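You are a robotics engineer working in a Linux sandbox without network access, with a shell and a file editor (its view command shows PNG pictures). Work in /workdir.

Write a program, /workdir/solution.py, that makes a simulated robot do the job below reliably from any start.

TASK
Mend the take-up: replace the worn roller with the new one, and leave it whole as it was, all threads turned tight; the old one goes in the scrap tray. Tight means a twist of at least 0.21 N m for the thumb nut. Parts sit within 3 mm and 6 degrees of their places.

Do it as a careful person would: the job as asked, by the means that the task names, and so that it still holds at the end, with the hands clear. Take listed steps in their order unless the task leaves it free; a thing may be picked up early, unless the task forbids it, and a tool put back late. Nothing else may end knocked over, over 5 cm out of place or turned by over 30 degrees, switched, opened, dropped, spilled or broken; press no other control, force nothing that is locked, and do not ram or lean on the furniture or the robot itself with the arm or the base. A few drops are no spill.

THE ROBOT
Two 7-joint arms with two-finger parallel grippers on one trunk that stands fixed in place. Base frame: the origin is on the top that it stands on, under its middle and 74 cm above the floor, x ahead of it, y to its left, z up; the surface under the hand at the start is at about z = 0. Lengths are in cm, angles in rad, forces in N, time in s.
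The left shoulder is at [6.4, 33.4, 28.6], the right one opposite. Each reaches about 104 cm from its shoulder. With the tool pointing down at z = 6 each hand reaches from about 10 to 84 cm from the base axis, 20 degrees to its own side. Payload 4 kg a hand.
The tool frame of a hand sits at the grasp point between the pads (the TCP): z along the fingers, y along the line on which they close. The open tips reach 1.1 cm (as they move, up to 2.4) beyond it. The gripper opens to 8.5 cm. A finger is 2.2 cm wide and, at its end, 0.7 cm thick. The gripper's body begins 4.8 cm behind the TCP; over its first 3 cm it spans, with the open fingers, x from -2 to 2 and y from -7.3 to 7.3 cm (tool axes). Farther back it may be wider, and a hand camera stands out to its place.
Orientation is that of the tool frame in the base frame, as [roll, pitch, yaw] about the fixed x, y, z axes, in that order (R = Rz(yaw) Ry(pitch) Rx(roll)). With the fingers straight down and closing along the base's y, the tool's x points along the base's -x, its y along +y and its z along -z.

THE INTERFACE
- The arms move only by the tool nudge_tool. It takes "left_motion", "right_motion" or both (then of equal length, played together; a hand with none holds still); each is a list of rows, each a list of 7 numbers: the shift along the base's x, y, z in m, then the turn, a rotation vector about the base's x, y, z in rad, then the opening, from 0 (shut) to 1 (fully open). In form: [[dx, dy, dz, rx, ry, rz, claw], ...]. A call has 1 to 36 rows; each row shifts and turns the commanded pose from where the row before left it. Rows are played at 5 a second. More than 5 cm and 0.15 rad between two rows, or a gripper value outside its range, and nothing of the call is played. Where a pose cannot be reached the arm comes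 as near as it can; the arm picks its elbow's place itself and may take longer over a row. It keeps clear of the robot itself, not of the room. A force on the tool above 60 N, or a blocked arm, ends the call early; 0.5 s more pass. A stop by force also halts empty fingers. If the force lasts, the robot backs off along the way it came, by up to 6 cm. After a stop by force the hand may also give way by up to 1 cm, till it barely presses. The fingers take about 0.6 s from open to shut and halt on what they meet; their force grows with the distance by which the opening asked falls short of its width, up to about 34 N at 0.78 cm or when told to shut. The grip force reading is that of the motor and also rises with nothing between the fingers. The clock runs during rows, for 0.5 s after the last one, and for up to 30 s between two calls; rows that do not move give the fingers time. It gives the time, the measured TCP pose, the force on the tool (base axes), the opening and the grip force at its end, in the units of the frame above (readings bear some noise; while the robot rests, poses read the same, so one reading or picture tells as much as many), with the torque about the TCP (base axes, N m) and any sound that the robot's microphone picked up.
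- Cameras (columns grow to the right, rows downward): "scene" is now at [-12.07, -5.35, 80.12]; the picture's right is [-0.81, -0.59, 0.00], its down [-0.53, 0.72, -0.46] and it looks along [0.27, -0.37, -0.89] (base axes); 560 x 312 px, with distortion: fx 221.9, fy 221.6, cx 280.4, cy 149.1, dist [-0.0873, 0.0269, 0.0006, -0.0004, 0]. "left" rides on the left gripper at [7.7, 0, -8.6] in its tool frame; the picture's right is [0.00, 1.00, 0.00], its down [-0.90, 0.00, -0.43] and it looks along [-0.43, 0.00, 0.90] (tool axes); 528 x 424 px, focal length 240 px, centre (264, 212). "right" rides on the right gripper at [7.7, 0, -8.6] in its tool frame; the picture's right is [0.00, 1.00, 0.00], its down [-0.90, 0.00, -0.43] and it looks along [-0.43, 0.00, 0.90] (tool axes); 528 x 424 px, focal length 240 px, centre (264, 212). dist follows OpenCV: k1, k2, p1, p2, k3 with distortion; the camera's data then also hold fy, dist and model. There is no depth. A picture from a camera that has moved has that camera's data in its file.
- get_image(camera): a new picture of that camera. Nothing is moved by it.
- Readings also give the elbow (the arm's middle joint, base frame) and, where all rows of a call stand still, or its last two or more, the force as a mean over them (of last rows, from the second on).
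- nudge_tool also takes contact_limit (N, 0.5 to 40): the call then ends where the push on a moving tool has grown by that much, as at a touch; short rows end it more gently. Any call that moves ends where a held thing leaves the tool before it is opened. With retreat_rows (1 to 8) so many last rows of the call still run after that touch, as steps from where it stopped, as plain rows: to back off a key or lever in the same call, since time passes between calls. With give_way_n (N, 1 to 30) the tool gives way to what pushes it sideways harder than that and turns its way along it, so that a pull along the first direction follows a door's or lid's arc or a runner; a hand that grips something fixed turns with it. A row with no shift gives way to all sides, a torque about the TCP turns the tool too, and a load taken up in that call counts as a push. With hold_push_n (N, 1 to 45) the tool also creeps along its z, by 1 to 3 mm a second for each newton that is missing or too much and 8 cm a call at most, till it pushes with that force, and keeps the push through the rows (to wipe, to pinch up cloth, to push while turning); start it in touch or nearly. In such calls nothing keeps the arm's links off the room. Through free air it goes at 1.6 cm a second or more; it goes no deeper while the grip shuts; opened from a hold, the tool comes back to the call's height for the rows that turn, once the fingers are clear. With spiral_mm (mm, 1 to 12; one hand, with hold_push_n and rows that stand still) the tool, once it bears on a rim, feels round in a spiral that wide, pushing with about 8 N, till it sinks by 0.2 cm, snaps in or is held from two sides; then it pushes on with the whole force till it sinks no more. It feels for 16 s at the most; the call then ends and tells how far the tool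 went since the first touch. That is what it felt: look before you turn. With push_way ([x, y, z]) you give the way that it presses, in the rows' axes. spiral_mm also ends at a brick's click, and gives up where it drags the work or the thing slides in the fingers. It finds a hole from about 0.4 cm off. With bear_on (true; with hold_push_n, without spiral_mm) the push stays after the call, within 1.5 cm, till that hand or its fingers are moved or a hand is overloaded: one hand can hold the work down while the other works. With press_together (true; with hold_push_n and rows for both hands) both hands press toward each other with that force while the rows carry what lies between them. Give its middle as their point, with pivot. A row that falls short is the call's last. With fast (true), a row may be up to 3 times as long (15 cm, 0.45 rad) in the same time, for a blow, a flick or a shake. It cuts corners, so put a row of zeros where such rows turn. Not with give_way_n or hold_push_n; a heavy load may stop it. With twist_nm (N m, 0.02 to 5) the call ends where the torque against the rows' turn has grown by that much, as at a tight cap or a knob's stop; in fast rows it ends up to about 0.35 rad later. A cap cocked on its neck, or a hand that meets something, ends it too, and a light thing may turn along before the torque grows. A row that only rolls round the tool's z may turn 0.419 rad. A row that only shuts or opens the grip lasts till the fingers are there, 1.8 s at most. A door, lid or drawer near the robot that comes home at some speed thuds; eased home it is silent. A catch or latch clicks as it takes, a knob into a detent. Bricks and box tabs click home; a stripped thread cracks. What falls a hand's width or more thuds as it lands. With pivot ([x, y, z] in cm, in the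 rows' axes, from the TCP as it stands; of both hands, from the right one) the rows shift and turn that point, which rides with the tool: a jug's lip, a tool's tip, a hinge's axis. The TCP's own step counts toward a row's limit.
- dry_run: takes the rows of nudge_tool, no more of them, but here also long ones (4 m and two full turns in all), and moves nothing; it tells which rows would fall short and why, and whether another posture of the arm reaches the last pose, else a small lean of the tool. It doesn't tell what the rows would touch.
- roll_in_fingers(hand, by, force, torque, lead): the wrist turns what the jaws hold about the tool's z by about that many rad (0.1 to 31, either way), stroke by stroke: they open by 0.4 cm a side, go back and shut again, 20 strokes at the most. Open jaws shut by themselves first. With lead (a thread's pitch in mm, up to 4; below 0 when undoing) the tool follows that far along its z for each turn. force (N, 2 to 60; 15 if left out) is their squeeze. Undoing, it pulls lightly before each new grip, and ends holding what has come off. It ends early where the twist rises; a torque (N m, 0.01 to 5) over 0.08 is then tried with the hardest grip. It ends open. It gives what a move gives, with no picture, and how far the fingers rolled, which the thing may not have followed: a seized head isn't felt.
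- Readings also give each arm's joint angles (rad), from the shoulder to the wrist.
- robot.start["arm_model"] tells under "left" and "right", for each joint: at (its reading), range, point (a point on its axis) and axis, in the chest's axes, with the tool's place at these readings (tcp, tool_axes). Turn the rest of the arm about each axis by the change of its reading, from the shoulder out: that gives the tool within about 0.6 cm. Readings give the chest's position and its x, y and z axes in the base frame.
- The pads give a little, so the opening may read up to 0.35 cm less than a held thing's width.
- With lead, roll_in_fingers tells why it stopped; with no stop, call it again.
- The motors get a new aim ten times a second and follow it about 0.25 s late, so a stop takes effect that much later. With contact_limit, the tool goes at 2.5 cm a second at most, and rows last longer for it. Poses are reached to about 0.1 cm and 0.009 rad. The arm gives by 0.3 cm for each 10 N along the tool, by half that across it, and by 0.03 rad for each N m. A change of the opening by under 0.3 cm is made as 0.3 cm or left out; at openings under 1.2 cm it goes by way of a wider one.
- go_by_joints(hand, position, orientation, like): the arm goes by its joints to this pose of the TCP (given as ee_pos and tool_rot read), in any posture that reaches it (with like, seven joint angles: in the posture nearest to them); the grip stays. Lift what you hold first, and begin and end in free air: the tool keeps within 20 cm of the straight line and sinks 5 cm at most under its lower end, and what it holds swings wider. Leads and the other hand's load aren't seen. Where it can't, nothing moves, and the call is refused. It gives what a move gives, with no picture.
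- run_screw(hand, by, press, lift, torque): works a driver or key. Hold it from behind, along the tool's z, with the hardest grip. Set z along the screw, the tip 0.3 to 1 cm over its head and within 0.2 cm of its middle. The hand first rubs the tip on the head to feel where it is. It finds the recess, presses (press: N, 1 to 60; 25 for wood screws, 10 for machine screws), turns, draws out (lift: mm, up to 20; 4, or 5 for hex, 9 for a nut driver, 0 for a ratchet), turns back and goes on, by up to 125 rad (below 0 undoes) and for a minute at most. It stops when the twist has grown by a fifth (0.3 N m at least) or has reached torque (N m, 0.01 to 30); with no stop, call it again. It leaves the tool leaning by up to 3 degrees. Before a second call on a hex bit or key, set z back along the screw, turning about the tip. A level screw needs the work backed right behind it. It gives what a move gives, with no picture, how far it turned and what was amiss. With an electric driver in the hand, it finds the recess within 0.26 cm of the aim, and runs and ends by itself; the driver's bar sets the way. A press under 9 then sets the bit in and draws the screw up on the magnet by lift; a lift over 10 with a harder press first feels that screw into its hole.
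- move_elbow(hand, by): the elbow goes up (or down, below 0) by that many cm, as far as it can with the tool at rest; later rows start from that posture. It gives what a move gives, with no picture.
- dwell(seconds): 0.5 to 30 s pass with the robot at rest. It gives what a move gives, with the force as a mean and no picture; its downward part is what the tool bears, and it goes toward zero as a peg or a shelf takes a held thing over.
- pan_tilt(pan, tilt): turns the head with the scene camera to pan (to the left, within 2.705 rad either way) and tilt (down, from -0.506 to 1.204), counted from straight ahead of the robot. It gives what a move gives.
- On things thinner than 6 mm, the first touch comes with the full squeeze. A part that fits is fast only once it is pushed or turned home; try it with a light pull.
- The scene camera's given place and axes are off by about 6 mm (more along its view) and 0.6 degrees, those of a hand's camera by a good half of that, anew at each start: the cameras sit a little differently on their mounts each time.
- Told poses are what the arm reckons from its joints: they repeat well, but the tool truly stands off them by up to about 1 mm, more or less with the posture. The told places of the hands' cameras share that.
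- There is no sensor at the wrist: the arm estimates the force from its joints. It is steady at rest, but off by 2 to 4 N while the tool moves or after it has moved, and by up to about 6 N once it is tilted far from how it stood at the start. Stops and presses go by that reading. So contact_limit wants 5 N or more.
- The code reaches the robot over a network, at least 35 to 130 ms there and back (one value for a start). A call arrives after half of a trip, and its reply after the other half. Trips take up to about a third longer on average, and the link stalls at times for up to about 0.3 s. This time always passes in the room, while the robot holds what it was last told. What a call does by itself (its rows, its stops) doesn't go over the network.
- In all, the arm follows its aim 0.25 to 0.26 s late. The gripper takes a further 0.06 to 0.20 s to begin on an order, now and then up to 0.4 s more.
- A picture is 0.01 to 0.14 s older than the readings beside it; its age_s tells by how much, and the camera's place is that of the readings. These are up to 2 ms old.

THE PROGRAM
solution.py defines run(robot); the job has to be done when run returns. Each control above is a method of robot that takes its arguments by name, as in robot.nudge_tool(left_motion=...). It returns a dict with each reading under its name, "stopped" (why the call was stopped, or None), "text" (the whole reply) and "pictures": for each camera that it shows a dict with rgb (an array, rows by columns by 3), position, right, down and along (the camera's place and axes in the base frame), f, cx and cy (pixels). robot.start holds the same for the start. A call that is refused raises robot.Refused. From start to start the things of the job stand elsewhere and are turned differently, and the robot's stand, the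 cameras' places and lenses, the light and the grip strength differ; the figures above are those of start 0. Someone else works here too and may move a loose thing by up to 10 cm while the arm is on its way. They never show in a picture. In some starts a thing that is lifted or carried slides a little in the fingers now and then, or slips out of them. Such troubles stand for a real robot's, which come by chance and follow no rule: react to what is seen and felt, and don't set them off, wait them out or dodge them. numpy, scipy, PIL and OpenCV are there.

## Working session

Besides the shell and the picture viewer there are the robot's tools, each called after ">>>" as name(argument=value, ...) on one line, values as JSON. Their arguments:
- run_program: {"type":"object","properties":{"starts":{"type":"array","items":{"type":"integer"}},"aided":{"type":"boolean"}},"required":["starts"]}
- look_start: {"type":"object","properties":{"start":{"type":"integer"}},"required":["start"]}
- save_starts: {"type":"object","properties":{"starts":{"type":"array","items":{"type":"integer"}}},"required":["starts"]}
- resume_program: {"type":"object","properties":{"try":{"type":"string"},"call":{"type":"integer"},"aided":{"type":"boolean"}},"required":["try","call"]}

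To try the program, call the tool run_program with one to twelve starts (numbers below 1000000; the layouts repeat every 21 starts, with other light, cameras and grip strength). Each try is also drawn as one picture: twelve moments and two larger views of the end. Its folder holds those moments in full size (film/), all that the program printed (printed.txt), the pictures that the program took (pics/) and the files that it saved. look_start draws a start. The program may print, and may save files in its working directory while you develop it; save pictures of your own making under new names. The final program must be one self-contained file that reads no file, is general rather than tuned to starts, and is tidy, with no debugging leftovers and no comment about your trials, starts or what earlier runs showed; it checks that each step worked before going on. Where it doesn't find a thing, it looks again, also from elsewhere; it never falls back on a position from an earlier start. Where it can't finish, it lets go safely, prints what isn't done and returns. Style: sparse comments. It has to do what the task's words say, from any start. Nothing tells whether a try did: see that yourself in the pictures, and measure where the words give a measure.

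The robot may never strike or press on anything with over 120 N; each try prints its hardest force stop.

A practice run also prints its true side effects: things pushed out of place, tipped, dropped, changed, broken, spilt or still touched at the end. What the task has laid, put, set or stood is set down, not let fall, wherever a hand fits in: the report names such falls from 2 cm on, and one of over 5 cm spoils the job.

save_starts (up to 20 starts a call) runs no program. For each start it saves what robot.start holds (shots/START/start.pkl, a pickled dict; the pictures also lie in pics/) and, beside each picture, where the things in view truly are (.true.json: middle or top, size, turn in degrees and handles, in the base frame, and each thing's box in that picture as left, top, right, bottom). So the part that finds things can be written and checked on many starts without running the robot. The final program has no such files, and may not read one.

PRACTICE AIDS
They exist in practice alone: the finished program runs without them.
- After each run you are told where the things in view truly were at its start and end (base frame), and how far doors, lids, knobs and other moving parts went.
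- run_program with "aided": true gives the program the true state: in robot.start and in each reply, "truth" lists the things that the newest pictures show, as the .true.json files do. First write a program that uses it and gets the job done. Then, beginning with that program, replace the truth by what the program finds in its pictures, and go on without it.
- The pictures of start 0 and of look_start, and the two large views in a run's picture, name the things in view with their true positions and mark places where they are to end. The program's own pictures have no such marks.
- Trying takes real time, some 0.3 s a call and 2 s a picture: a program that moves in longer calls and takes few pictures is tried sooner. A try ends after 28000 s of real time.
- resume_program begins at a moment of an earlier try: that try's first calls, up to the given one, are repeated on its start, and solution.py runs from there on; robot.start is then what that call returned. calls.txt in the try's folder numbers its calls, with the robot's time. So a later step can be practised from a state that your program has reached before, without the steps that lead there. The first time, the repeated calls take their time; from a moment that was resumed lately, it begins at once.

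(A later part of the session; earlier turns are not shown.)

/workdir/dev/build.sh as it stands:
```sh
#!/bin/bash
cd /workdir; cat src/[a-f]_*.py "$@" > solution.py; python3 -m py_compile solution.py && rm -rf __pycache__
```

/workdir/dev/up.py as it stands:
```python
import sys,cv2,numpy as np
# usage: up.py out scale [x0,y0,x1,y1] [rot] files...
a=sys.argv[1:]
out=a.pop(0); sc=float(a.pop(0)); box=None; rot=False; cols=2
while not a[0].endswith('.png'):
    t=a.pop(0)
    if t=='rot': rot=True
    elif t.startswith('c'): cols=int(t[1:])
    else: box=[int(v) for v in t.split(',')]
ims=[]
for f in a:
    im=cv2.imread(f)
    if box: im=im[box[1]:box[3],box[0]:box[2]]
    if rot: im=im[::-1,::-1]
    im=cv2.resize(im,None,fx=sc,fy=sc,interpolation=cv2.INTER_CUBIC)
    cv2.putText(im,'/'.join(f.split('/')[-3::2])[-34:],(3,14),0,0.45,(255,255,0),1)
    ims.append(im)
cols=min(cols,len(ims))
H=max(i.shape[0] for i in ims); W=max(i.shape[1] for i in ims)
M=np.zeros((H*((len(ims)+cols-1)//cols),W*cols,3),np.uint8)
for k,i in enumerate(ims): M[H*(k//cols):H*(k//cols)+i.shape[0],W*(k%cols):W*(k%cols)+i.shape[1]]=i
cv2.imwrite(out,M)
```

View /workdir/runs/059_start507/film.png

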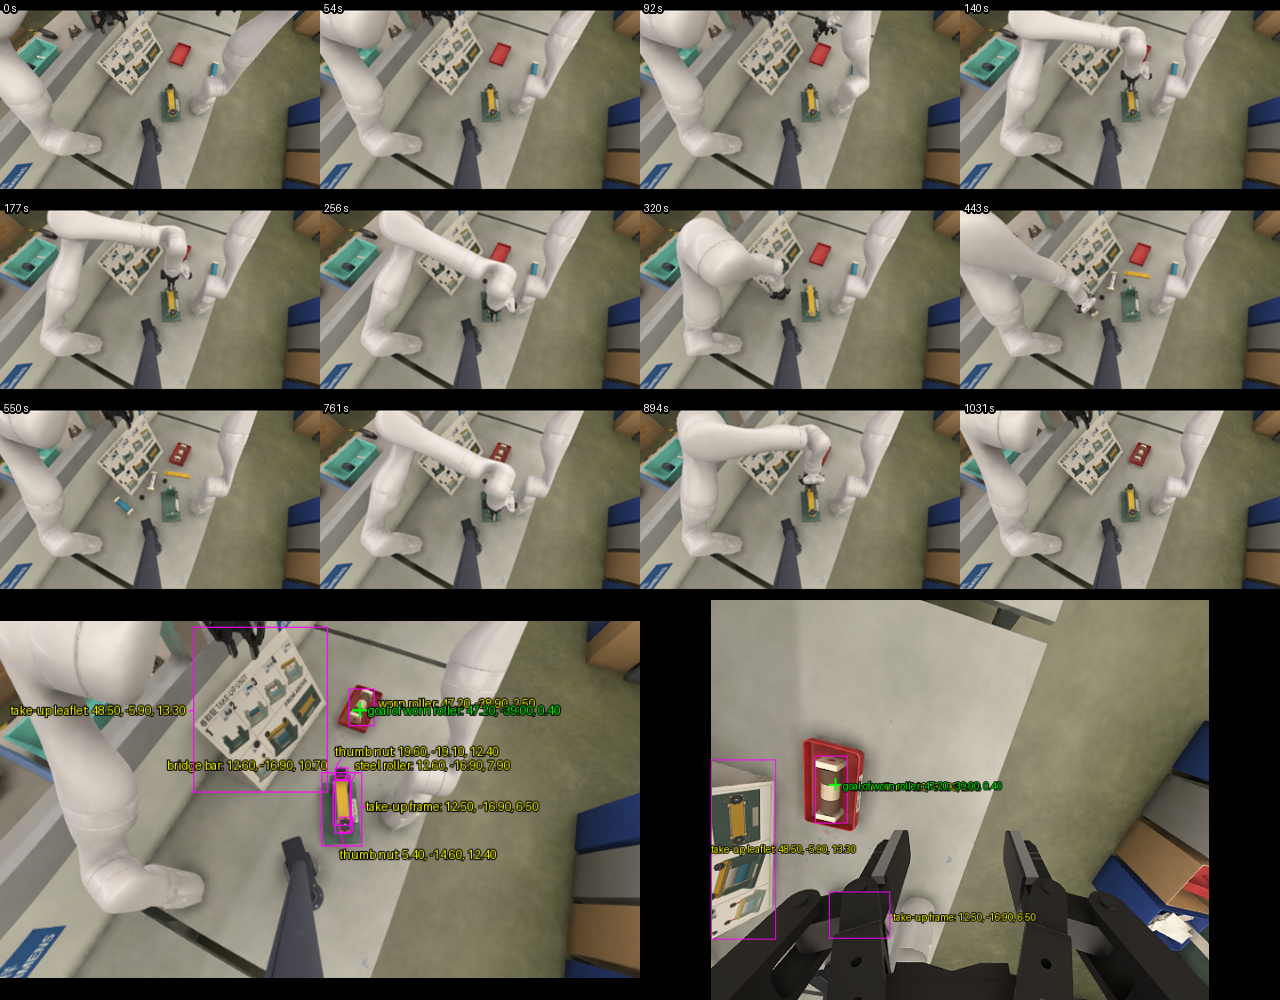

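```bash
cd /workdir && ls runs | tail -30 | tr '\n' ' ' && cat dev/lg.sh && dev/lg.sh 059 509 800 960 | cut -c1-200
```

```text
050_start461 050_start465 050_start468 050_start472 051_start445 052_start468 053_start473 053_start474 053_start476 053_start477 053_start479 053_start480 053_start481 053_start484 053_start485 053_start488 053_start490 053_start492 059_start500 059_start501 059_start502 059_start503 059_start504 059_start505 059_start506 059_start507 059_start508 059_start509 059_start510 059_start511 #!/bin/bash
# lg.sh NNN START [t0 t1]: short view of a run's log
f=/workdir/runs/$1_start$2/log.txt
awk -v t=${3:-0} -v u=${4:-1e9} '$1>=t && $1<=u' $f | grep -v " pic " | sed 's/stopped in row \([0-9]*\) ([a-z]* hand): the force on the tool changed.*/touch \1/; s/ tilt 0.0\/0//; s/thumb nut/nut/; s/, / /g; s/ True//; s/; the commanded pose is now[a-z ]*//; s/ -\?0.0 -\?0.0 -\?0.0\]$/]/' | uniq -f 1 | cut -c1-190
 807.4 call 425 stopped in row 8 (left hand): the torque grew by the amount asked[]
 810.2  twist 0.14 36.0 -125.0 0.0
 814.0  yaw L0.81 -14 z 12.46 [(147.0 12.4)]
 817.5  twist 0.31 35.0 -158.0 0.0
 821.4  yaw L0.84 22 z 12.4 [(136.0 12.4)]
 824.9  twist 0.43 36.0 -158.0 0.0
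 829.6  yaw L0.84 22 z 12.4 [(135.0 12.4)]
 833.1  twist 0.24 36.0 -158.0 0.0
 837.0  yaw L0.85 21 z 12.42 [(135.0 12.4)]
 839.9 STEP 11 screw the first nut on tight call 441
 839.9 PLAN call 441 first nut left tilt 0.0 to [17.7 -26.6 13.3] take-up 
 839.9  retire right [-0.46 0.58 0.13 0.83 -0.07 1.74 0.03] [0.0 1.0 -0.0]
 847.9  track first nut L0.89 at [28.0 -32.0 1.1] err [0.0 -0.03 0.0] yaw -13.1 
 852.1  track first nut L0.85 at [28.1 -32.0 1.1] err [0.05 -0.04 0.0] yaw -13.1 
 859.2  lift 3.16 36.3
 859.2 dry hort: row 5 6 (row 5: the arm would meet the other arm; short by 1.1 cm and 0.07 rad; no clear posture reaches the la
 859.2 dry hort: row 5 6 (row 5: the arm would meet the other arm; short by 2.8 cm and 0.262 rad; no clear posture reaches the l
 859.2 dry hort: row 6 7 (row 6: the arm would meet the other arm; short by 1.6 cm and 0.192 rad; no clear posture reaches the l
 859.2 dry hort: row 6 7 (row 6: the arm would meet the other arm; short by 1.3 cm and 0.157 rad; no clear posture reaches the l
 859.2 dry hort: row 6 7 (row 6: the arm would meet the other arm; short by 0.9 cm and 0.035 rad; no clear posture reaches the l
 859.2 dry hort: row 7 8 (row 7: the arm would meet the other arm; short by 2.3 cm and 0.157 rad; no clear posture reaches the l
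 859.2  go left False [18.0 -27.0 17.0] off 16.57 elbow [13.0 -6.0 44.0]
 859.2 TROUBLE call 459 the left arm cannot bring the first nut to its place
 859.2 PRINT Trying again: the left arm cannot bring the first nut to its place.
 865.1  track first nut L0.87 at [32.1 -29.9 3.5] err [0.05 -0.03 -0.08] yaw -12.0 tilt 2.2/1 rel [-0.12 -0.05 1.79]
 866.7 call 465 touch 10
 869.2  lower [-0.04 0.0 -0.06] [0.9 0.2 1.7]
 873.2  track first nut L0.91 at [31.9 -30.1 1.1] err [-0.01 -0.11 0.0] yaw -12.0 
 873.2 PLAN call 469 first nut left tilt 0.0 to [17.7 -26.6 13.3] take-up 
 873.2  retire right [-0.46 0.58 0.13 0.83 -0.07 1.74 0.03] [0.0 1.0 -0.0]
 881.8  track first nut L0.91 at [32.0 -30.0 1.1] err [0.05 -0.02 0.0] yaw -12.0 
 887.1  track first nut L0.90 at [32.0 -30.0 1.1] err [0.05 0.01 0.0] yaw -12.0 
 894.0  lift 3.16 35.8
 899.8  track first nut L0.87 at [17.7 -26.6 15.5] err [0.02 -0.01 0.02] yaw -11.4 tilt 0.3/1 rel [-0.01 -0.01 1.76]
 899.8  track take-up L0.80 at [14.6 -19.7 -0.0] err [0.01 -0.0 -0.0] yaw 0.3 
 902.7  track first nut L0.86 at [17.7 -26.5 14.4] err [0.08 -0.04 -0.09] yaw -11.9 tilt 0.4/1 rel [-0.04 -0.01 1.81]
 902.7  track take-up L0.80 at [14.6 -19.7 -0.0] err [0.03 0.0 -0.0] yaw 0.3 
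 902.7 call 490 touch 10
 906.2  lower [-0.02 -0.02 -0.26] [1.3 -0.4 1.7]
 910.3  track take-up L0.79 at [14.6 -19.7 -0.0] err [0.02 -0.0 -0.0] yaw 0.4 
 910.3  track first nut L0.90 at [17.7 -26.5 13.3] err [0.01 -0.03 0.1] yaw -11.6 rel [-7.5 -0.0 13.3 -0.0 0.0 2.09]
 910.3  retire right [-0.46 0.58 0.13 0.83 -0.07 1.74 0.03] [0.0 1.0 -0.0]
 914.9  track take-up L0.80 at [14.6 -19.8 -0.0] err [-0.01 -0.06 -0.0] yaw 0.2 
 914.9  track first nut L0.89 at [17.7 -26.6 13.3] err [-0.03 -0.1 0.1] yaw -11.8 rel [-7.5 -0.0 13.3 -0.0 0.0 2.09]
 919.4  track take-up L0.76 at [14.7 -19.8 -0.0] err [0.05 -0.05 -0.0] yaw 0.2 
 919.4  track first nut L0.87 at [17.7 -26.6 13.3] err [0.03 -0.09 0.1] yaw -11.8 rel [-7.5 -0.0 13.3 -0.0 0.0 2.09]
 923.5 NUT call 504 stroke -22.0
```

```bash
cd /workdir && dev/lg.sh 059 509 920 1300 | cut -c1-160 | head -60; grep -h "NUT call" runs/059_start*/log.txt | awk '{print $NF}' | sort | uniq -c; grep -h "NUT call" runs/04[4-7]_start*/log.txt runs/05[03]_start*/log.txt| awk '{print $NF}' | sort | uniq -c; grep -c "dry " runs/059_start*/log.txt; grep "NUT call\|dry " runs/059_start509/log.txt | cut -c1-170
```

```text
 923.5 NUT call 504 stroke -22.0
1183.2  twist 0.14 36.0 -22.0 0.03
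1185.8  twist 0.04 36.0 -22.0 0.02
1188.7  twist 0.17 36.0 -22.0 0.01
1191.7  twist 0.24 35.0 -22.0 0.0
1193.1 call 697 stopped in row 2 (left hand): the torque grew by the amount asked[]
1194.7  twist 0.03 34.0 -11.0 0.0
1197.0  yaw L0.78 -20 z 12.49 [(53.0 12.4)]
1199.7  twist 0.29 36.0 -22.0 0.0
1202.2  yaw L0.83 19 z 12.48 [(42.0 12.4)]
1203.8  twist 0.43 36.0 -22.0 0.0
1206.3  yaw L0.80 7 z 12.43 [(31.0 12.4)]
1208.2  twist 0.53 36.0 -22.0 0.0
1210.7  yaw L0.80 9 z 12.46 [(31.0 12.4)]
1212.7  twist 0.43 35.0 -22.0 0.0
1215.2  yaw L0.80 7 z 12.43 [(31.0 12.4)]
1218.1 PRINT The take-up is mended.
     16 -158.0
      1 -22.0
      7 -68.0
      1 112.0
     16 158.0
      7 68.0
      1 -112.0
     77 -158.0
     25 -68.0
     80 158.0
     28 68.0
runs/059_start500/log.txt:0
runs/059_start501/log.txt:0
runs/059_start502/log.txt:0
runs/059_start503/log.txt:0
runs/059_start504/log.txt:0
runs/059_start505/log.txt:0
runs/059_start506/log.txt:0
runs/059_start507/log.txt:0
runs/059_start508/log.txt:0
runs/059_start509/log.txt:6
runs/059_start510/log.txt:0
runs/059_start511/log.txt:0
 110.8 NUT call 48 stroke 68.0
 273.4 NUT call 133 stroke 158.0
 718.6 NUT call 398 stroke -158.0
 859.2 dry hort: row 5, 6 (row 5: the arm would meet the other arm; short by 1.1 cm and 0.07 rad; no clear posture reaches the la
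 859.2 dry hort: row 5, 6 (row 5: the arm would meet the other arm; short by 2.8 cm and 0.262 rad; no clear posture reaches the l
 859.2 dry hort: row 6, 7 (row 6: the arm would meet the other arm; short by 1.6 cm and 0.192 rad; no clear posture reaches the l
 859.2 dry hort: row 6, 7 (row 6: the arm would meet the other arm; short by 1.3 cm and 0.157 rad; no clear posture reaches the l
 859.2 dry hort: row 6, 7 (row 6: the arm would meet the other arm; short by 0.9 cm and 0.035 rad; no clear posture reaches the l
 859.2 dry hort: row 7, 8 (row 7: the arm would meet the other arm; short by 2.3 cm and 0.157 rad; no clear posture reaches the l
 923.5 NUT call 504 stroke -22.0
```

```bash
cd /workdir && dev/build.sh && python3 -m py_compile solution.py && wc solution.py && grep -n "truth\|open(\|pickle\|debug\|imwrite\|start 0\|TODO" solution.py; python3 -m pyflakes solution.py 2>&1 | head; cp solution.py /tmp/final_060.py; md5sum solution.py
```

```text
 1912 11589 95918 solution.py
python3.13: No module named pyflakes
a7cb57ab9d4e2a3db65c3117638180e2  solution.py
```

>>> run_program(starts=[600,601,602,603,604,605,606,607,608,609,610,611])

```text
start 600: the program ran to its end; ended at 1056 s after 540 calls; force stops 0; side effects: none; picture: runs/060_start600/film.png
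truly, at the start (base frame, cm): take-up frame middle [14.1, -17.8, 6.5], turned -32.0 degrees; new roller middle [21.0, -48.5, 2.1], turned -62.0 degrees; steel roller middle [14.1, -17.8, 7.9], turned -32.0 degrees; bridge bar middle [14.1, -17.8, 10.7], turned -32.0 degrees; thumb nut middle [7.7, -13.9, 12.4], turned -32.0 degrees; thumb nut middle [20.5, -21.8, 12.4], turned -32.0 degrees; worn roller middle [14.1, -17.8, 3.7], turned -32.0 degrees; scrap tray top [47.2, -39.0, 0.4], turned -45.0 degrees; take-up leaflet middle [45.4, -8.4, 13.3], turned -52.0 degrees; scrap tray middle [47.2, -39.0, 1.4], turned -45.0 degrees
truly, at the end (base frame, cm): take-up frame middle [14.1, -17.8, 6.5], turned -32.0 degrees; new roller middle [14.0, -17.9, 3.7], turned -32.0 degrees; steel roller middle [14.0, -17.9, 7.9], turned -32.0 degrees; bridge bar middle [14.0, -17.9, 10.7], turned -32.0 degrees; thumb nut middle [7.7, -13.9, 12.4], turned -11.0 degrees; thumb nut middle [20.5, -21.8, 12.4], turned -17.0 degrees; worn roller middle [47.2, -38.9, 2.5], turned -45.0 degrees; scrap tray top [47.2, -39.0, 0.4], turned -45.0 degrees; take-up leaflet middle [45.4, -8.4, 13.3], turned -52.0 degrees
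Trying again: the bridge bar is not where it was.
The take-up is mended.

start 601: the program ran to its end; ended at 1013 s after 487 calls; force stops 0; side effects: none; picture: runs/060_start601/film.png
truly, at the start (base frame, cm): take-up frame middle [12.8, -15.2, 6.5], turned -42.0 degrees; new roller middle [20.7, -42.6, 2.1], turned -18.0 degrees; steel roller middle [12.8, -15.2, 7.9], turned -42.0 degrees; bridge bar middle [12.8, -15.2, 10.7], turned -42.0 degrees; thumb nut middle [7.2, -10.2, 12.4], turned -42.0 degrees; thumb nut middle [18.4, -20.2, 12.4], turned -42.0 degrees; scrap tray top [47.2, -39.0, 0.4], turned -45.0 degrees; take-up leaflet middle [41.0, -5.4, 13.3], turned -40.0 degrees; scrap tray middle [47.2, -39.0, 1.4], turned -45.0 degrees
truly, at the end (base frame, cm): take-up frame middle [12.8, -15.2, 6.5], turned -42.0 degrees; new roller middle [12.8, -15.2, 3.7], turned -42.0 degrees; steel roller middle [12.9, -15.2, 7.9], turned -42.0 degrees; bridge bar middle [12.9, -15.3, 10.7], turned -42.0 degrees; thumb nut middle [7.3, -10.1, 12.4], turned 63.0 degrees; thumb nut middle [18.4, -20.2, 12.4], turned 67.0 degrees; worn roller middle [47.3, -39.0, 2.5], turned -45.0 degrees; scrap tray top [47.2, -39.0, 0.4], turned -45.0 degrees; take-up leaflet middle [41.0, -5.4, 13.3], turned -40.0 degrees; scrap tray middle [47.2, -39.0, 1.4], turned -45.0 degrees
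Trying again: the new roller is not where it was.
The take-up is mended.

start 602: the program ran to its end; ended at 1105 s after 553 calls; force stops 0; side effects: none; picture: runs/060_start602/film.png
truly, at the start (base frame, cm): take-up frame middle [11.6, -16.1, 6.5], turned -13.0 degrees; new roller middle [35.2, -47.3, 2.1], turned -24.0 degrees; steel roller middle [11.6, -16.1, 7.9], turned -13.0 degrees; bridge bar middle [11.6, -16.1, 10.7], turned -13.0 degrees; thumb nut middle [4.3, -14.4, 12.4], turned -13.0 degrees; thumb nut middle [18.9, -17.9, 12.4], turned -13.0 degrees; worn roller middle [11.6, -16.1, 3.7], turned -13.0 degrees; scrap tray top [47.2, -39.0, 0.4], turned -45.0 degrees; take-up leaflet middle [31.8, -6.3, 13.3], turned -45.0 degrees; scrap tray middle [47.2, -39.0, 1.4], turned -45.0 degrees
truly, at the end (base frame, cm): take-up frame middle [11.5, -16.1, 6.5], turned -14.0 degrees; steel roller middle [11.5, -16.0, 7.9], turned -14.0 degrees; bridge bar middle [11.5, -16.1, 10.7], turned -14.0 degrees; thumb nut middle [4.3, -14.3, 12.4], turned 59.0 degrees; thumb nut middle [18.8, -17.9, 12.4], turned 86.0 degrees; worn roller middle [47.3, -39.0, 2.5], turned -45.0 degrees; scrap tray top [47.2, -39.0, 0.4], turned -45.0 degrees; take-up leaflet middle [31.8, -6.3, 13.3], turned -45.0 degrees
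Trying again: the left arm cannot get at the steel roller.
The take-up is mended.

start 603: the program ran to its end; ended at 1173 s after 637 calls; force stops 0; side effects: none; picture: runs/060_start603/film.png
truly, at the start (base frame, cm): take-up frame middle [11.5, -18.8, 6.5], turned -49.0 degrees; new roller middle [20.9, -50.2, 2.1], turned -65.0 degrees; steel roller middle [11.5, -18.8, 7.9], turned -49.0 degrees; bridge bar middle [11.5, -18.8, 10.7], turned -49.0 degrees; thumb nut middle [6.6, -13.1, 12.4], turned -49.0 degrees; thumb nut middle [16.3, -24.5, 12.4], turned -49.0 degrees; worn roller middle [11.5, -18.8, 3.7], turned -49.0 degrees; scrap tray top [47.2, -39.0, 0.4], turned -45.0 degrees; take-up leaflet middle [51.1, -14.2, 13.3], turned -50.0 degrees; scrap tray middle [47.2, -39.0, 1.4], turned -45.0 degrees
truly, at the end (base frame, cm): take-up frame middle [11.5, -18.8, 6.5], turned -49.0 degrees; new roller middle [11.5, -18.9, 3.7], turned -49.0 degrees; steel roller middle [11.5, -18.9, 7.9], turned -50.0 degrees; bridge bar middle [11.5, -18.8, 10.7], turned -49.0 degrees; thumb nut middle [6.6, -13.1, 12.4], turned 62.0 degrees; thumb nut middle [16.4, -24.5, 12.4], turned -140.0 degrees; worn roller middle [47.2, -39.0, 2.5], turned -45.0 degrees; scrap tray top [47.2, -39.0, 0.4], turned -45.0 degrees; take-up leaflet middle [51.1, -14.2, 13.3], turned -50.0 degrees
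Trying again: the first thumb nut is not where it was.
The take-up is mended.

start 604: the program ran to its end; ended at 996 s after 506 calls; force stops 0; side effects: none; picture: runs/060_start604/film.png
truly, at the start (base frame, cm): take-up frame middle [14.3, -21.4, 6.5], turned -46.0 degrees; new roller middle [30.3, -48.4, 2.1], turned -37.0 degrees; steel roller middle [14.3, -21.4, 7.9], turned -46.0 degrees; bridge bar middle [14.3, -21.4, 10.7], turned -46.0 degrees; thumb nut middle [9.1, -16.0, 12.4], turned -46.0 degrees; thumb nut middle [19.6, -26.7, 12.4], turned -46.0 degrees; scrap tray top [47.2, -39.0, 0.4], turned -45.0 degrees; take-up leaflet middle [34.7, -2.6, 13.3], turned -44.0 degrees; scrap tray middle [47.2, -39.0, 1.4], turned -45.0 degrees
truly, at the end (base frame, cm): take-up frame middle [14.4, -21.3, 6.5], turned -46.0 degrees; new roller middle [14.3, -21.2, 3.7], turned -46.0 degrees; steel roller middle [14.4, -21.4, 7.9], turned -46.0 degrees; bridge bar middle [14.3, -21.3, 10.7], turned -46.0 degrees; thumb nut middle [9.1, -15.9, 12.4], turned 59.0 degrees; thumb nut middle [19.6, -26.7, 12.4], turned 58.0 degrees; worn roller middle [47.2, -39.0, 2.5], turned -45.0 degrees; scrap tray top [47.2, -39.0, 0.4], turned -45.0 degrees; take-up leaflet middle [34.7, -2.6, 13.3], turned -44.0 degrees; scrap tray middle [47.2, -39.0, 1.4], turned -45.0 degrees
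The take-up is mended.

start 605: the program ran to its end; ended at 1326 s after 689 calls; force stops 0; side effects: none; picture: runs/060_start605/film.png
truly, at the start (base frame, cm): take-up frame middle [9.1, -16.8, 6.5], turned -48.0 degrees; new roller middle [20.0, -48.1, 2.1], turned -78.0 degrees; steel roller middle [9.1, -16.8, 7.9], turned -48.0 degrees; bridge bar middle [9.1, -16.8, 10.7], turned -48.0 degrees; thumb nut middle [4.1, -11.2, 12.4], turned -48.0 degrees; thumb nut middle [14.1, -22.4, 12.4], turned -48.0 degrees; scrap tray top [47.2, -39.0, 0.4], turned -45.0 degrees; take-up leaflet middle [47.4, -5.1, 13.3], turned -48.0 degrees; scrap tray middle [47.2, -39.0, 1.4], turned -45.0 degrees
truly, at the end (base frame, cm): take-up frame middle [9.1, -16.8, 6.5], turned -48.0 degrees; new roller middle [9.1, -16.8, 3.7], turned -48.0 degrees; steel roller middle [9.1, -16.8, 7.9], turned -48.0 degrees; bridge bar middle [9.1, -16.8, 10.7], turned -48.0 degrees; thumb nut middle [4.1, -11.2, 12.4], turned -23.0 degrees; thumb nut middle [14.1, -22.3, 12.4], turned 16.0 degrees; worn roller middle [47.2, -39.0, 2.5], turned -45.0 degrees; scrap tray top [47.2, -39.0, 0.4], turned -45.0 degrees; take-up leaflet middle [47.4, -5.1, 13.3], turned -48.0 degrees; scrap tray middle [47.2, -39.0, 1.4], turned -45.0 degrees
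Trying again: the bridge bar did not stay where it was put.
Trying again: the second thumb nut slipped out of the fingers.
The take-up is mended.

start 606: the program ran to its end; ended at 963 s after 477 calls; force stops 0; side effects: none; picture: runs/060_start606/film.png
truly, at the start (base frame, cm): take-up frame middle [13.0, -19.5, 6.5], turned -34.0 degrees; new roller middle [25.4, -37.5, 2.1], turned -24.0 degrees; steel roller middle [13.0, -19.5, 7.9], turned -34.0 degrees; bridge bar middle [13.0, -19.5, 10.7], turned -34.0 degrees; thumb nut middle [6.8, -15.3, 12.4], turned -34.0 degrees; thumb nut middle [19.3, -23.7, 12.4], turned -34.0 degrees; scrap tray top [47.2, -39.0, 0.4], turned -45.0 degrees; take-up leaflet middle [51.0, -12.1, 13.3], turned -50.0 degrees; scrap tray middle [47.2, -39.0, 1.4], turned -45.0 degrees
truly, at the end (base frame, cm): take-up frame middle [13.0, -19.5, 6.5], turned -34.0 degrees; new roller middle [13.0, -19.5, 3.7], turned -34.0 degrees; steel roller middle [13.0, -19.5, 7.9], turned -34.0 degrees; bridge bar middle [13.1, -19.5, 10.7], turned -34.0 degrees; thumb nut middle [6.8, -15.3, 12.4], turned 74.0 degrees; thumb nut middle [19.2, -23.7, 12.4], turned 75.0 degrees; worn roller middle [47.3, -39.0, 2.5], turned -45.0 degrees; scrap tray top [47.2, -39.0, 0.4], turned -45.0 degrees; take-up leaflet middle [51.0, -12.1, 13.3], turned -50.0 degrees
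The take-up is mended.

start 607: the program ran to its end; ended at 1084 s after 579 calls; force stops 0; side effects: none; picture: runs/060_start607/film.png
truly, at the start (base frame, cm): take-up frame middle [14.5, 13.8, 6.5], turned -75.0 degrees; new roller middle [3.0, -13.9, 2.1], turned -78.0 degrees; steel roller middle [14.5, 13.8, 7.9], turned -75.0 degrees; bridge bar middle [14.5, 13.8, 10.7], turned -75.0 degrees; thumb nut middle [12.5, 21.1, 12.4], turned -75.0 degrees; thumb nut middle [16.4, 6.6, 12.4], turned -75.0 degrees; worn roller middle [14.5, 13.8, 3.7], turned -75.0 degrees; scrap tray top [25.8, -31.0, 0.4], turned -90.0 degrees; take-up leaflet middle [49.3, -1.0, 13.3], turned -87.0 degrees; scrap tray middle [25.8, -31.0, 1.4], turned -90.0 degrees
truly, at the end (base frame, cm): take-up frame middle [14.5, 13.8, 6.5], turned -75.0 degrees; new roller middle [14.5, 13.8, 3.7], turned -75.0 degrees; steel roller middle [14.5, 13.9, 7.9], turned -75.0 degrees; bridge bar middle [14.5, 13.8, 10.7], turned -75.0 degrees; thumb nut middle [12.6, 21.1, 12.4], turned -129.0 degrees; thumb nut middle [16.4, 6.6, 12.4], turned 28.0 degrees; worn roller middle [25.9, -31.1, 2.5], turned 90.0 degrees; scrap tray top [25.8, -31.0, 0.4], turned -90.0 degrees; take-up leaflet middle [49.3, -1.0, 13.3], turned -87.0 degrees; scrap tray middle [25.8, -31.0, 1.4], turned -90.0 degrees
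Trying again: the new roller is not where it was.
The take-up is mended.

start 608: the program ran to its end; ended at 949 s after 470 calls; force stops 0; side effects: none; picture: runs/060_start608/film.png
truly, at the start (base frame, cm): take-up frame middle [12.8, -18.5, 6.5], turned -35.0 degrees; new roller middle [21.6, -40.8, 2.1], turned -54.0 degrees; steel roller middle [12.8, -18.5, 7.9], turned -35.0 degrees; bridge bar middle [12.8, -18.5, 10.7], turned -35.0 degrees; thumb nut middle [6.6, -14.2, 12.4], turned -35.0 degrees; thumb nut middle [19.0, -22.8, 12.4], turned -35.0 degrees; scrap tray top [47.2, -39.0, 0.4], turned -45.0 degrees; take-up leaflet middle [48.9, -7.2, 13.3], turned -46.0 degrees; scrap tray middle [47.2, -39.0, 1.4], turned -45.0 degrees
truly, at the end (base frame, cm): take-up frame middle [12.8, -18.5, 6.5], turned -35.0 degrees; new roller middle [12.7, -18.5, 3.7], turned -35.0 degrees; steel roller middle [12.8, -18.5, 7.9], turned -35.0 degrees; bridge bar middle [12.8, -18.5, 10.7], turned -34.0 degrees; thumb nut middle [6.6, -14.2, 12.4], turned 73.0 degrees; thumb nut middle [19.0, -22.8, 12.4], turned -14.0 degrees; worn roller middle [47.2, -38.9, 2.5], turned -45.0 degrees; scrap tray top [47.2, -39.0, 0.4], turned -45.0 degrees; take-up leaflet middle [48.9, -7.2, 13.3], turned -46.0 degrees
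The take-up is mended.

start 609: the program ran to its end; ended at 1093 s after 574 calls; force stops 0; side effects: none; picture: runs/060_start609/film.png
truly, at the start (base frame, cm): take-up frame middle [11.8, -16.6, 6.5], turned -62.0 degrees; new roller middle [35.6, -47.1, 2.1], turned -80.0 degrees; steel roller middle [11.8, -16.6, 7.9], turned -62.0 degrees; bridge bar middle [11.8, -16.6, 10.7], turned -62.0 degrees; thumb nut middle [8.3, -10.0, 12.4], turned -62.0 degrees; thumb nut middle [15.2, -23.3, 12.4], turned -62.0 degrees; worn roller middle [11.8, -16.6, 3.7], turned -62.0 degrees; scrap tray top [47.2, -39.0, 0.4], turned -45.0 degrees; take-up leaflet middle [46.7, -7.3, 13.3], turned -41.0 degrees; scrap tray middle [47.2, -39.0, 1.4], turned -45.0 degrees
truly, at the end (base frame, cm): take-up frame middle [11.8, -16.7, 6.5], turned -63.0 degrees; new roller middle [11.8, -16.6, 3.7], turned -63.0 degrees; steel roller middle [11.8, -16.6, 7.9], turned -62.0 degrees; bridge bar middle [11.7, -16.6, 10.7], turned -63.0 degrees; thumb nut middle [8.3, -10.0, 12.4], turned 45.0 degrees; thumb nut middle [15.2, -23.3, 12.4], turned -2.0 degrees; worn roller middle [47.3, -39.1, 2.5], turned -45.0 degrees; scrap tray top [47.2, -39.0, 0.4], turned -45.0 degrees; take-up leaflet middle [46.7, -7.3, 13.3], turned -41.0 degrees
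The take-up is mended.

start 610: the program ran to its end; ended at 1043 s after 572 calls; force stops 0; side effects: none; picture: runs/060_start610/film.png
truly, at the start (base frame, cm): take-up frame middle [8.8, -15.3, 6.5], turned -60.0 degrees; new roller middle [32.7, -40.2, 2.1], turned -53.0 degrees; steel roller middle [8.8, -15.3, 7.9], turned -60.0 degrees; bridge bar middle [8.8, -15.3, 10.7], turned -60.0 degrees; thumb nut middle [5.1, -8.7, 12.4], turned -60.0 degrees; thumb nut middle [12.6, -21.8, 12.4], turned -60.0 degrees; worn roller middle [8.8, -15.3, 3.7], turned -60.0 degrees; scrap tray top [47.2, -39.0, 0.4], turned -45.0 degrees; take-up leaflet middle [36.6, -3.3, 13.3], turned -47.0 degrees; scrap tray middle [47.2, -39.0, 1.4], turned -45.0 degrees
truly, at the end (base frame, cm): take-up frame middle [8.9, -15.2, 6.5], turned -61.0 degrees; new roller middle [8.8, -15.3, 3.7], turned -61.0 degrees; steel roller middle [8.9, -15.3, 7.9], turned -61.0 degrees; bridge bar middle [8.8, -15.3, 10.7], turned -61.0 degrees; thumb nut middle [5.2, -8.7, 12.4], turned -137.0 degrees; thumb nut middle [12.5, -21.8, 12.4], turned -28.0 degrees; worn roller middle [47.2, -39.0, 2.5], turned -45.0 degrees; scrap tray top [47.2, -39.0, 0.4], turned -45.0 degrees; take-up leaflet middle [36.6, -3.3, 13.3], turned -47.0 degrees; scrap tray middle [47.2, -39.0, 1.4], turned -45.0 degrees
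Trying again: the bridge bar did not stay where it was put.
The take-up is mended.

start 611: the program ran to its end; ended at 1122 s after 603 calls; force stops 0; side effects: none; picture: runs/060_start611/film.png
truly, at the start (base frame, cm): take-up frame middle [14.4, -8.2, 6.5], turned -74.0 degrees; new roller middle [2.3, -46.4, 2.1], turned -102.0 degrees; steel roller middle [14.4, -8.2, 7.9], turned -74.0 degrees; bridge bar middle [14.4, -8.2, 10.7], turned -74.0 degrees; thumb nut middle [12.3, -1.0, 12.4], turned -74.0 degrees; thumb nut middle [16.5, -15.4, 12.4], turned -74.0 degrees; worn roller middle [14.4, -8.2, 3.7], turned -74.0 degrees; scrap tray top [25.8, -51.0, 0.4], turned -90.0 degrees; take-up leaflet middle [49.6, -18.9, 13.3], turned -84.0 degrees; scrap tray middle [25.8, -51.0, 1.4], turned -90.0 degrees
truly, at the end (base frame, cm): take-up frame middle [14.3, -8.2, 6.5], turned -73.0 degrees; new roller middle [14.3, -8.3, 3.7], turned -73.0 degrees; steel roller middle [14.3, -8.1, 7.9], turned -73.0 degrees; bridge bar middle [14.2, -8.2, 10.7], turned -73.0 degrees; thumb nut middle [12.1, -1.0, 12.4], turned -12.0 degrees; thumb nut middle [16.5, -15.4, 12.4], turned 29.0 degrees; worn roller middle [25.8, -50.9, 2.5], turned -90.0 degrees; scrap tray top [25.8, -51.0, 0.4], turned -90.0 degrees; scrap tray middle [25.8, -51.0, 1.4], turned -90.0 degrees
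Trying again: the steel roller slipped out of the fingers.
The take-up is mended.
```

View /workdir/runs/060_start602/film.png

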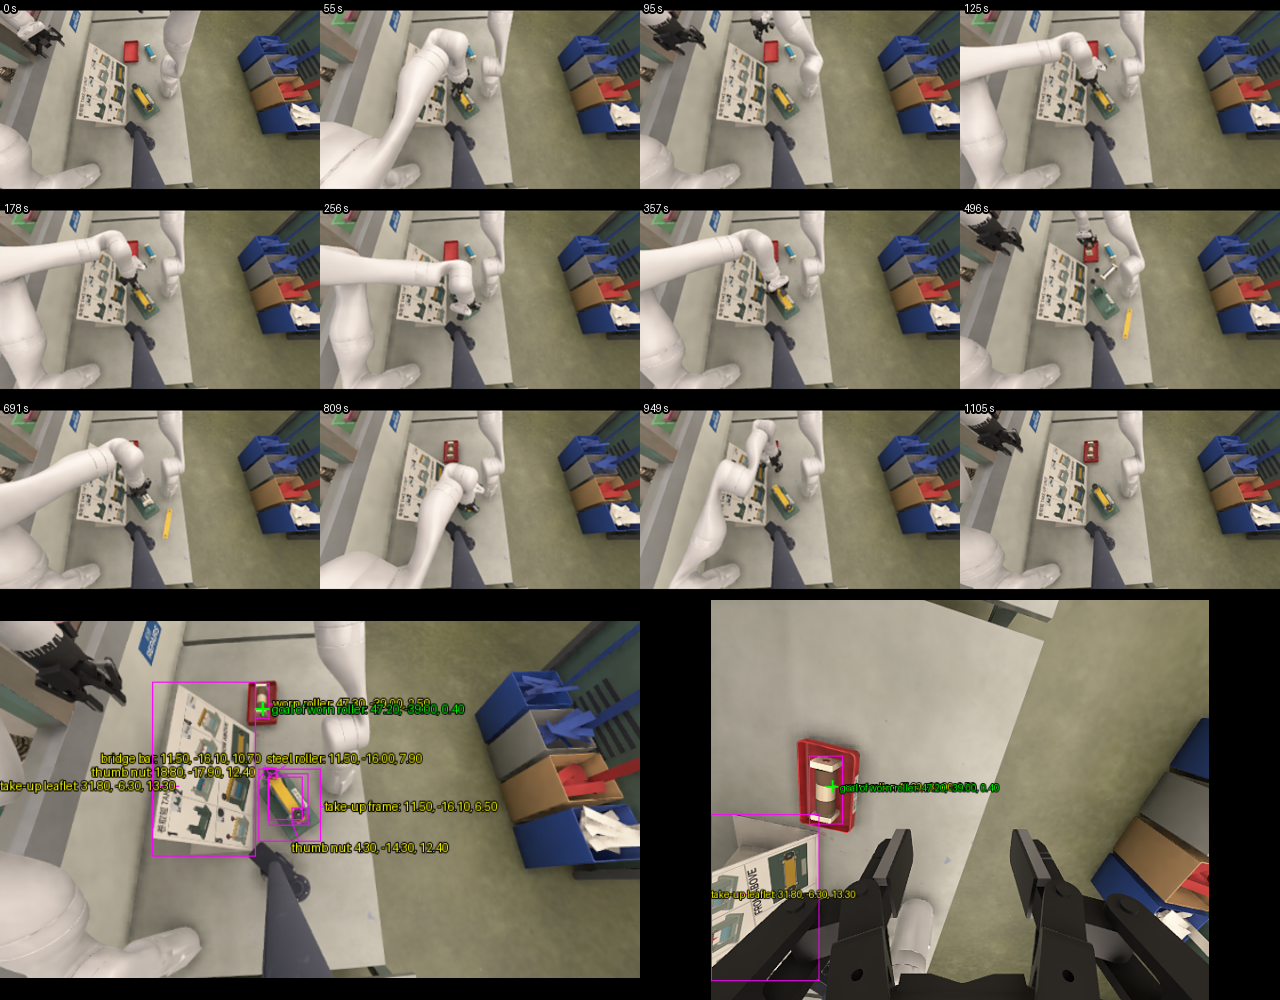

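```bash
cd /workdir && ls runs/060_start610 && ls runs/060_start610/pics | wc -l && head -5 runs/060_start610/calls.txt | cut -c1-300 && tail -12 runs/060_start610/calls.txt | cut -c1-250; cat dev/pic.py
```

```text
calls.txt
film
film.png
pics
printed.txt
solution.py
154
1 27.1 s dry_run
2 27.1 s dry_run
3 32.7 s nudge_tool
4 39.6 s go_by_joints
5 39.7 s dry_run
561 1027.8 s nudge_tool
562 1028.8 s dwell
563 1028.9 s get_image
564 1031.2 s nudge_tool
565 1033.2 s nudge_tool
566 1034.3 s dwell
567 1034.3 s get_image
568 1036.6 s nudge_tool
569 1036.7 s dry_run
570 1041.2 s nudge_tool
571 1041.3 s dry_run
572 1042.4 s nudge_tool
import sys,glob,os,subprocess
# pic.py run t...: montage of the pictures taken at these times
run=sys.argv[1]
f=sorted(glob.glob(f'/workdir/runs/{run}/pics/*.png'),key=lambda p:int(os.path.basename(p).split('_')[0]))
L=[l.split() for l in open(f'/workdir/runs/{run}/log.txt') if ' pic ' in l]; f=f[len(f)-len(L):]
sel=[min(zip(f,L),key=lambda x:abs(float(x[1][0])-float(t)))[0] if t[0].isdigit() else f'/workdir/runs/{run}/pics/000_{t}.png' for t in sys.argv[2:]]
subprocess.run(['python3','/workdir/dev/up.py','/tmp/m.png','1','c3']+sel)
```

```bash
cd /workdir && cat dev/up.py; ls runs/060_start602/pics | grep png | tr '\n' ' '; echo; grep get_image runs/060_start602/calls.txt | awk '{printf "%s:%s ", $1,$2}'; echo; ls runs/060_start610/pics | grep png | tr '\n' ' '; echo; grep get_image runs/060_start610/calls.txt | awk '{printf "%s:%s ", $1,$2}'
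```

```text
import sys,cv2,numpy as np
# usage: up.py out scale [x0,y0,x1,y1] [rot] files...
a=sys.argv[1:]
out=a.pop(0); sc=float(a.pop(0)); box=None; rot=False; cols=2
while not a[0].endswith('.png'):
    t=a.pop(0)
    if t=='rot': rot=True
    elif t.startswith('c'): cols=int(t[1:])
    else: box=[int(v) for v in t.split(',')]
ims=[]
for f in a:
    im=cv2.imread(f)
    if box: im=im[box[1]:box[3],box[0]:box[2]]
    if rot: im=im[::-1,::-1]
    im=cv2.resize(im,None,fx=sc,fy=sc,interpolation=cv2.INTER_CUBIC)
    cv2.putText(im,'/'.join(f.split('/')[-3::2])[-34:],(3,14),0,0.45,(255,255,0),1)
    ims.append(im)
cols=min(cols,len(ims))
H=max(i.shape[0] for i in ims); W=max(i.shape[1] for i in ims)
M=np.zeros((H*((len(ims)+cols-1)//cols),W*cols,3),np.uint8)
for k,i in enumerate(ims): M[H*(k//cols):H*(k//cols)+i.shape[0],W*(k%cols):W*(k%cols)+i.shape[1]]=i
cv2.imwrite(out,M)
000_left.png 000_right.png 000_scene.png 010_left.png 015_left.png 020_left.png 025_left.png 033_right.png 038_right.png 045_right.png 051_right.png 060_left.png 064_left.png 108_left.png 114_left.png 120_left.png 125_left.png 167_left.png 173_left.png 179_left.png 182_left.png 193_left.png 199_left.png 205_left.png 208_left.png 218_left.png 224_left.png 229_left.png 233_left.png 243_left.png 249_left.png 260_right.png 264_right.png 273_right.png 279_right.png 284_right.png 288_right.png 298_right.png 304_right.png 314_left.png 318_left.png 328_left.png 331_left.png 342_left.png 346_left.png 352_left.png 357_left.png 361_left.png 366_left.png 370_left.png 375_left.png 378_left.png 387_left.png 390_left.png 396_left.png 403_left.png 406_left.png 415_left.png 418_left.png 429_left.png 434_left.png 438_left.png 446_left.png 449_left.png 454_left.png 459_left.png 462_left.png 498_left.png 502_left.png 506_left.png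 510_left.png 520_left.png 524_left.png 532_left.png 535_left.png 543_left.png 548_left.png 551_left.png 577_left.png 582_left.png 586_left.png 590_left.png 594_left.png 598_left.png 602_left.png 
7:39.5 11:44.7 15:49.9 19:55.1 26:65.6 30:70.2 36:77.0 40:86.6 47:104.4 50:109.2 84:204.3 90:212.6 95:221.1 99:226.6 135:327.9 141:335.4 146:345.1 149:349.1 159:364.0 165:372.1 170:378.5 173:382.9 182:400.2 188:408.4 193:417.2 196:423.6 205:445.7 211:454.0 221:476.3 225:481.4 233:497.2 239:506.9 244:515.3 248:520.1 257:540.7 263:548.9 272:567.5 276:572.5 285:590.4 288:593.9 299:611.7 303:615.6 308:625.7 313:640.4 317:648.4 321:656.1 325:664.8 330:672.6 333:676.4 341:692.2 344:696.4 350:706.9 357:721.0 360:724.8 368:736.6 371:739.0 382:753.7 387:763.5 390:767.6 398:780.0 401:782.6 406:789.9 411:795.4 414:800.1 447:901.4 451:909.6 455:919.5 459:927.6 469:944.5 472:948.6 480:961.4 483:964.2 491:974.1 496:978.4 499:983.1 524:1052.0 528:1059.2 532:1066.7 536:1074.3 540:1083.1 544:1090.8 548:1098.1 
000_left.png 000_right.png 000_scene.png 014_left.png 019_left.png 024_left.png 028_left.png 036_right.png 041_right.png 046_right.png 052_right.png 061_left.png 065_left.png 148_left.png 155_left.png 160_left.png 165_left.png 204_left.png 211_left.png 216_left.png 220_left.png 229_left.png 235_left.png 237_left.png 243_left.png 246_left.png 255_left.png 261_left.png 268_left.png 273_left.png 281_left.png 288_left.png 296_right.png 300_right.png 311_right.png 317_right.png 325_left.png 329_left.png 337_left.png 340_left.png 347_left.png 352_left.png 355_left.png 363_left.png 367_left.png 377_left.png 382_left.png 385_left.png 394_left.png 397_left.png 403_left.png 408_left.png 411_left.png 420_left.png 423_left.png 430_left.png 435_left.png 439_left.png 474_left.png 478_left.png 482_left.png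 488_left.png 493_left.png 501_left.png 504_left.png 513_left.png 520_left.png 524_left.png 588_left.png 592_left.png 596_left.png 600_left.png 604_left.png 608_left.png 613_left.png 617_left.png 621_left.png 
10:46.2 14:51.1 18:56.3 22:61.3 28:70.2 32:74.8 36:79.4 41:90.2 48:110.2 51:114.7 121:245.7 127:254.3 132:261.9 136:267.2 170:362.1 176:370.3 181:376.6 185:381.6 193:397.1 199:404.6 201:406.1 206:412.9 209:417.3 217:433.7 223:441.2 230:453.3 234:460.4 242:480.6 248:488.5 256:499.2 260:504.2 270:522.5 276:531.2 283:542.1 287:546.9 295:562.5 298:566.0 304:578.8 309:588.1 312:592.0 320:604.0 323:607.4 333:621.5 338:630.8 341:634.9 349:650.4 352:652.8 358:662.1 363:668.3 366:672.5 374:686.1 377:689.1 384:698.5 389:704.2 392:708.7 425:803.1 429:810.7 433:818.0 439:827.3 443:832.2 451:845.6 454:848.5 463:859.3 470:872.3 473:877.0 535:992.5 539:997.7 543:1002.9 547:1007.9 551:1013.2 555:1018.3 559:1023.7 563:1028.9 567:1034.3 
```

```bash
cd /workdir && a=runs/060_start602/pics; b=runs/060_start610/pics; python3 dev/up.py /tmp/m.png 1 c3 $a/346_left.png $a/403_left.png $a/429_left.png $b/229_left.png $b/235_left.png $b/237_left.png
```

```text
(no output)
```

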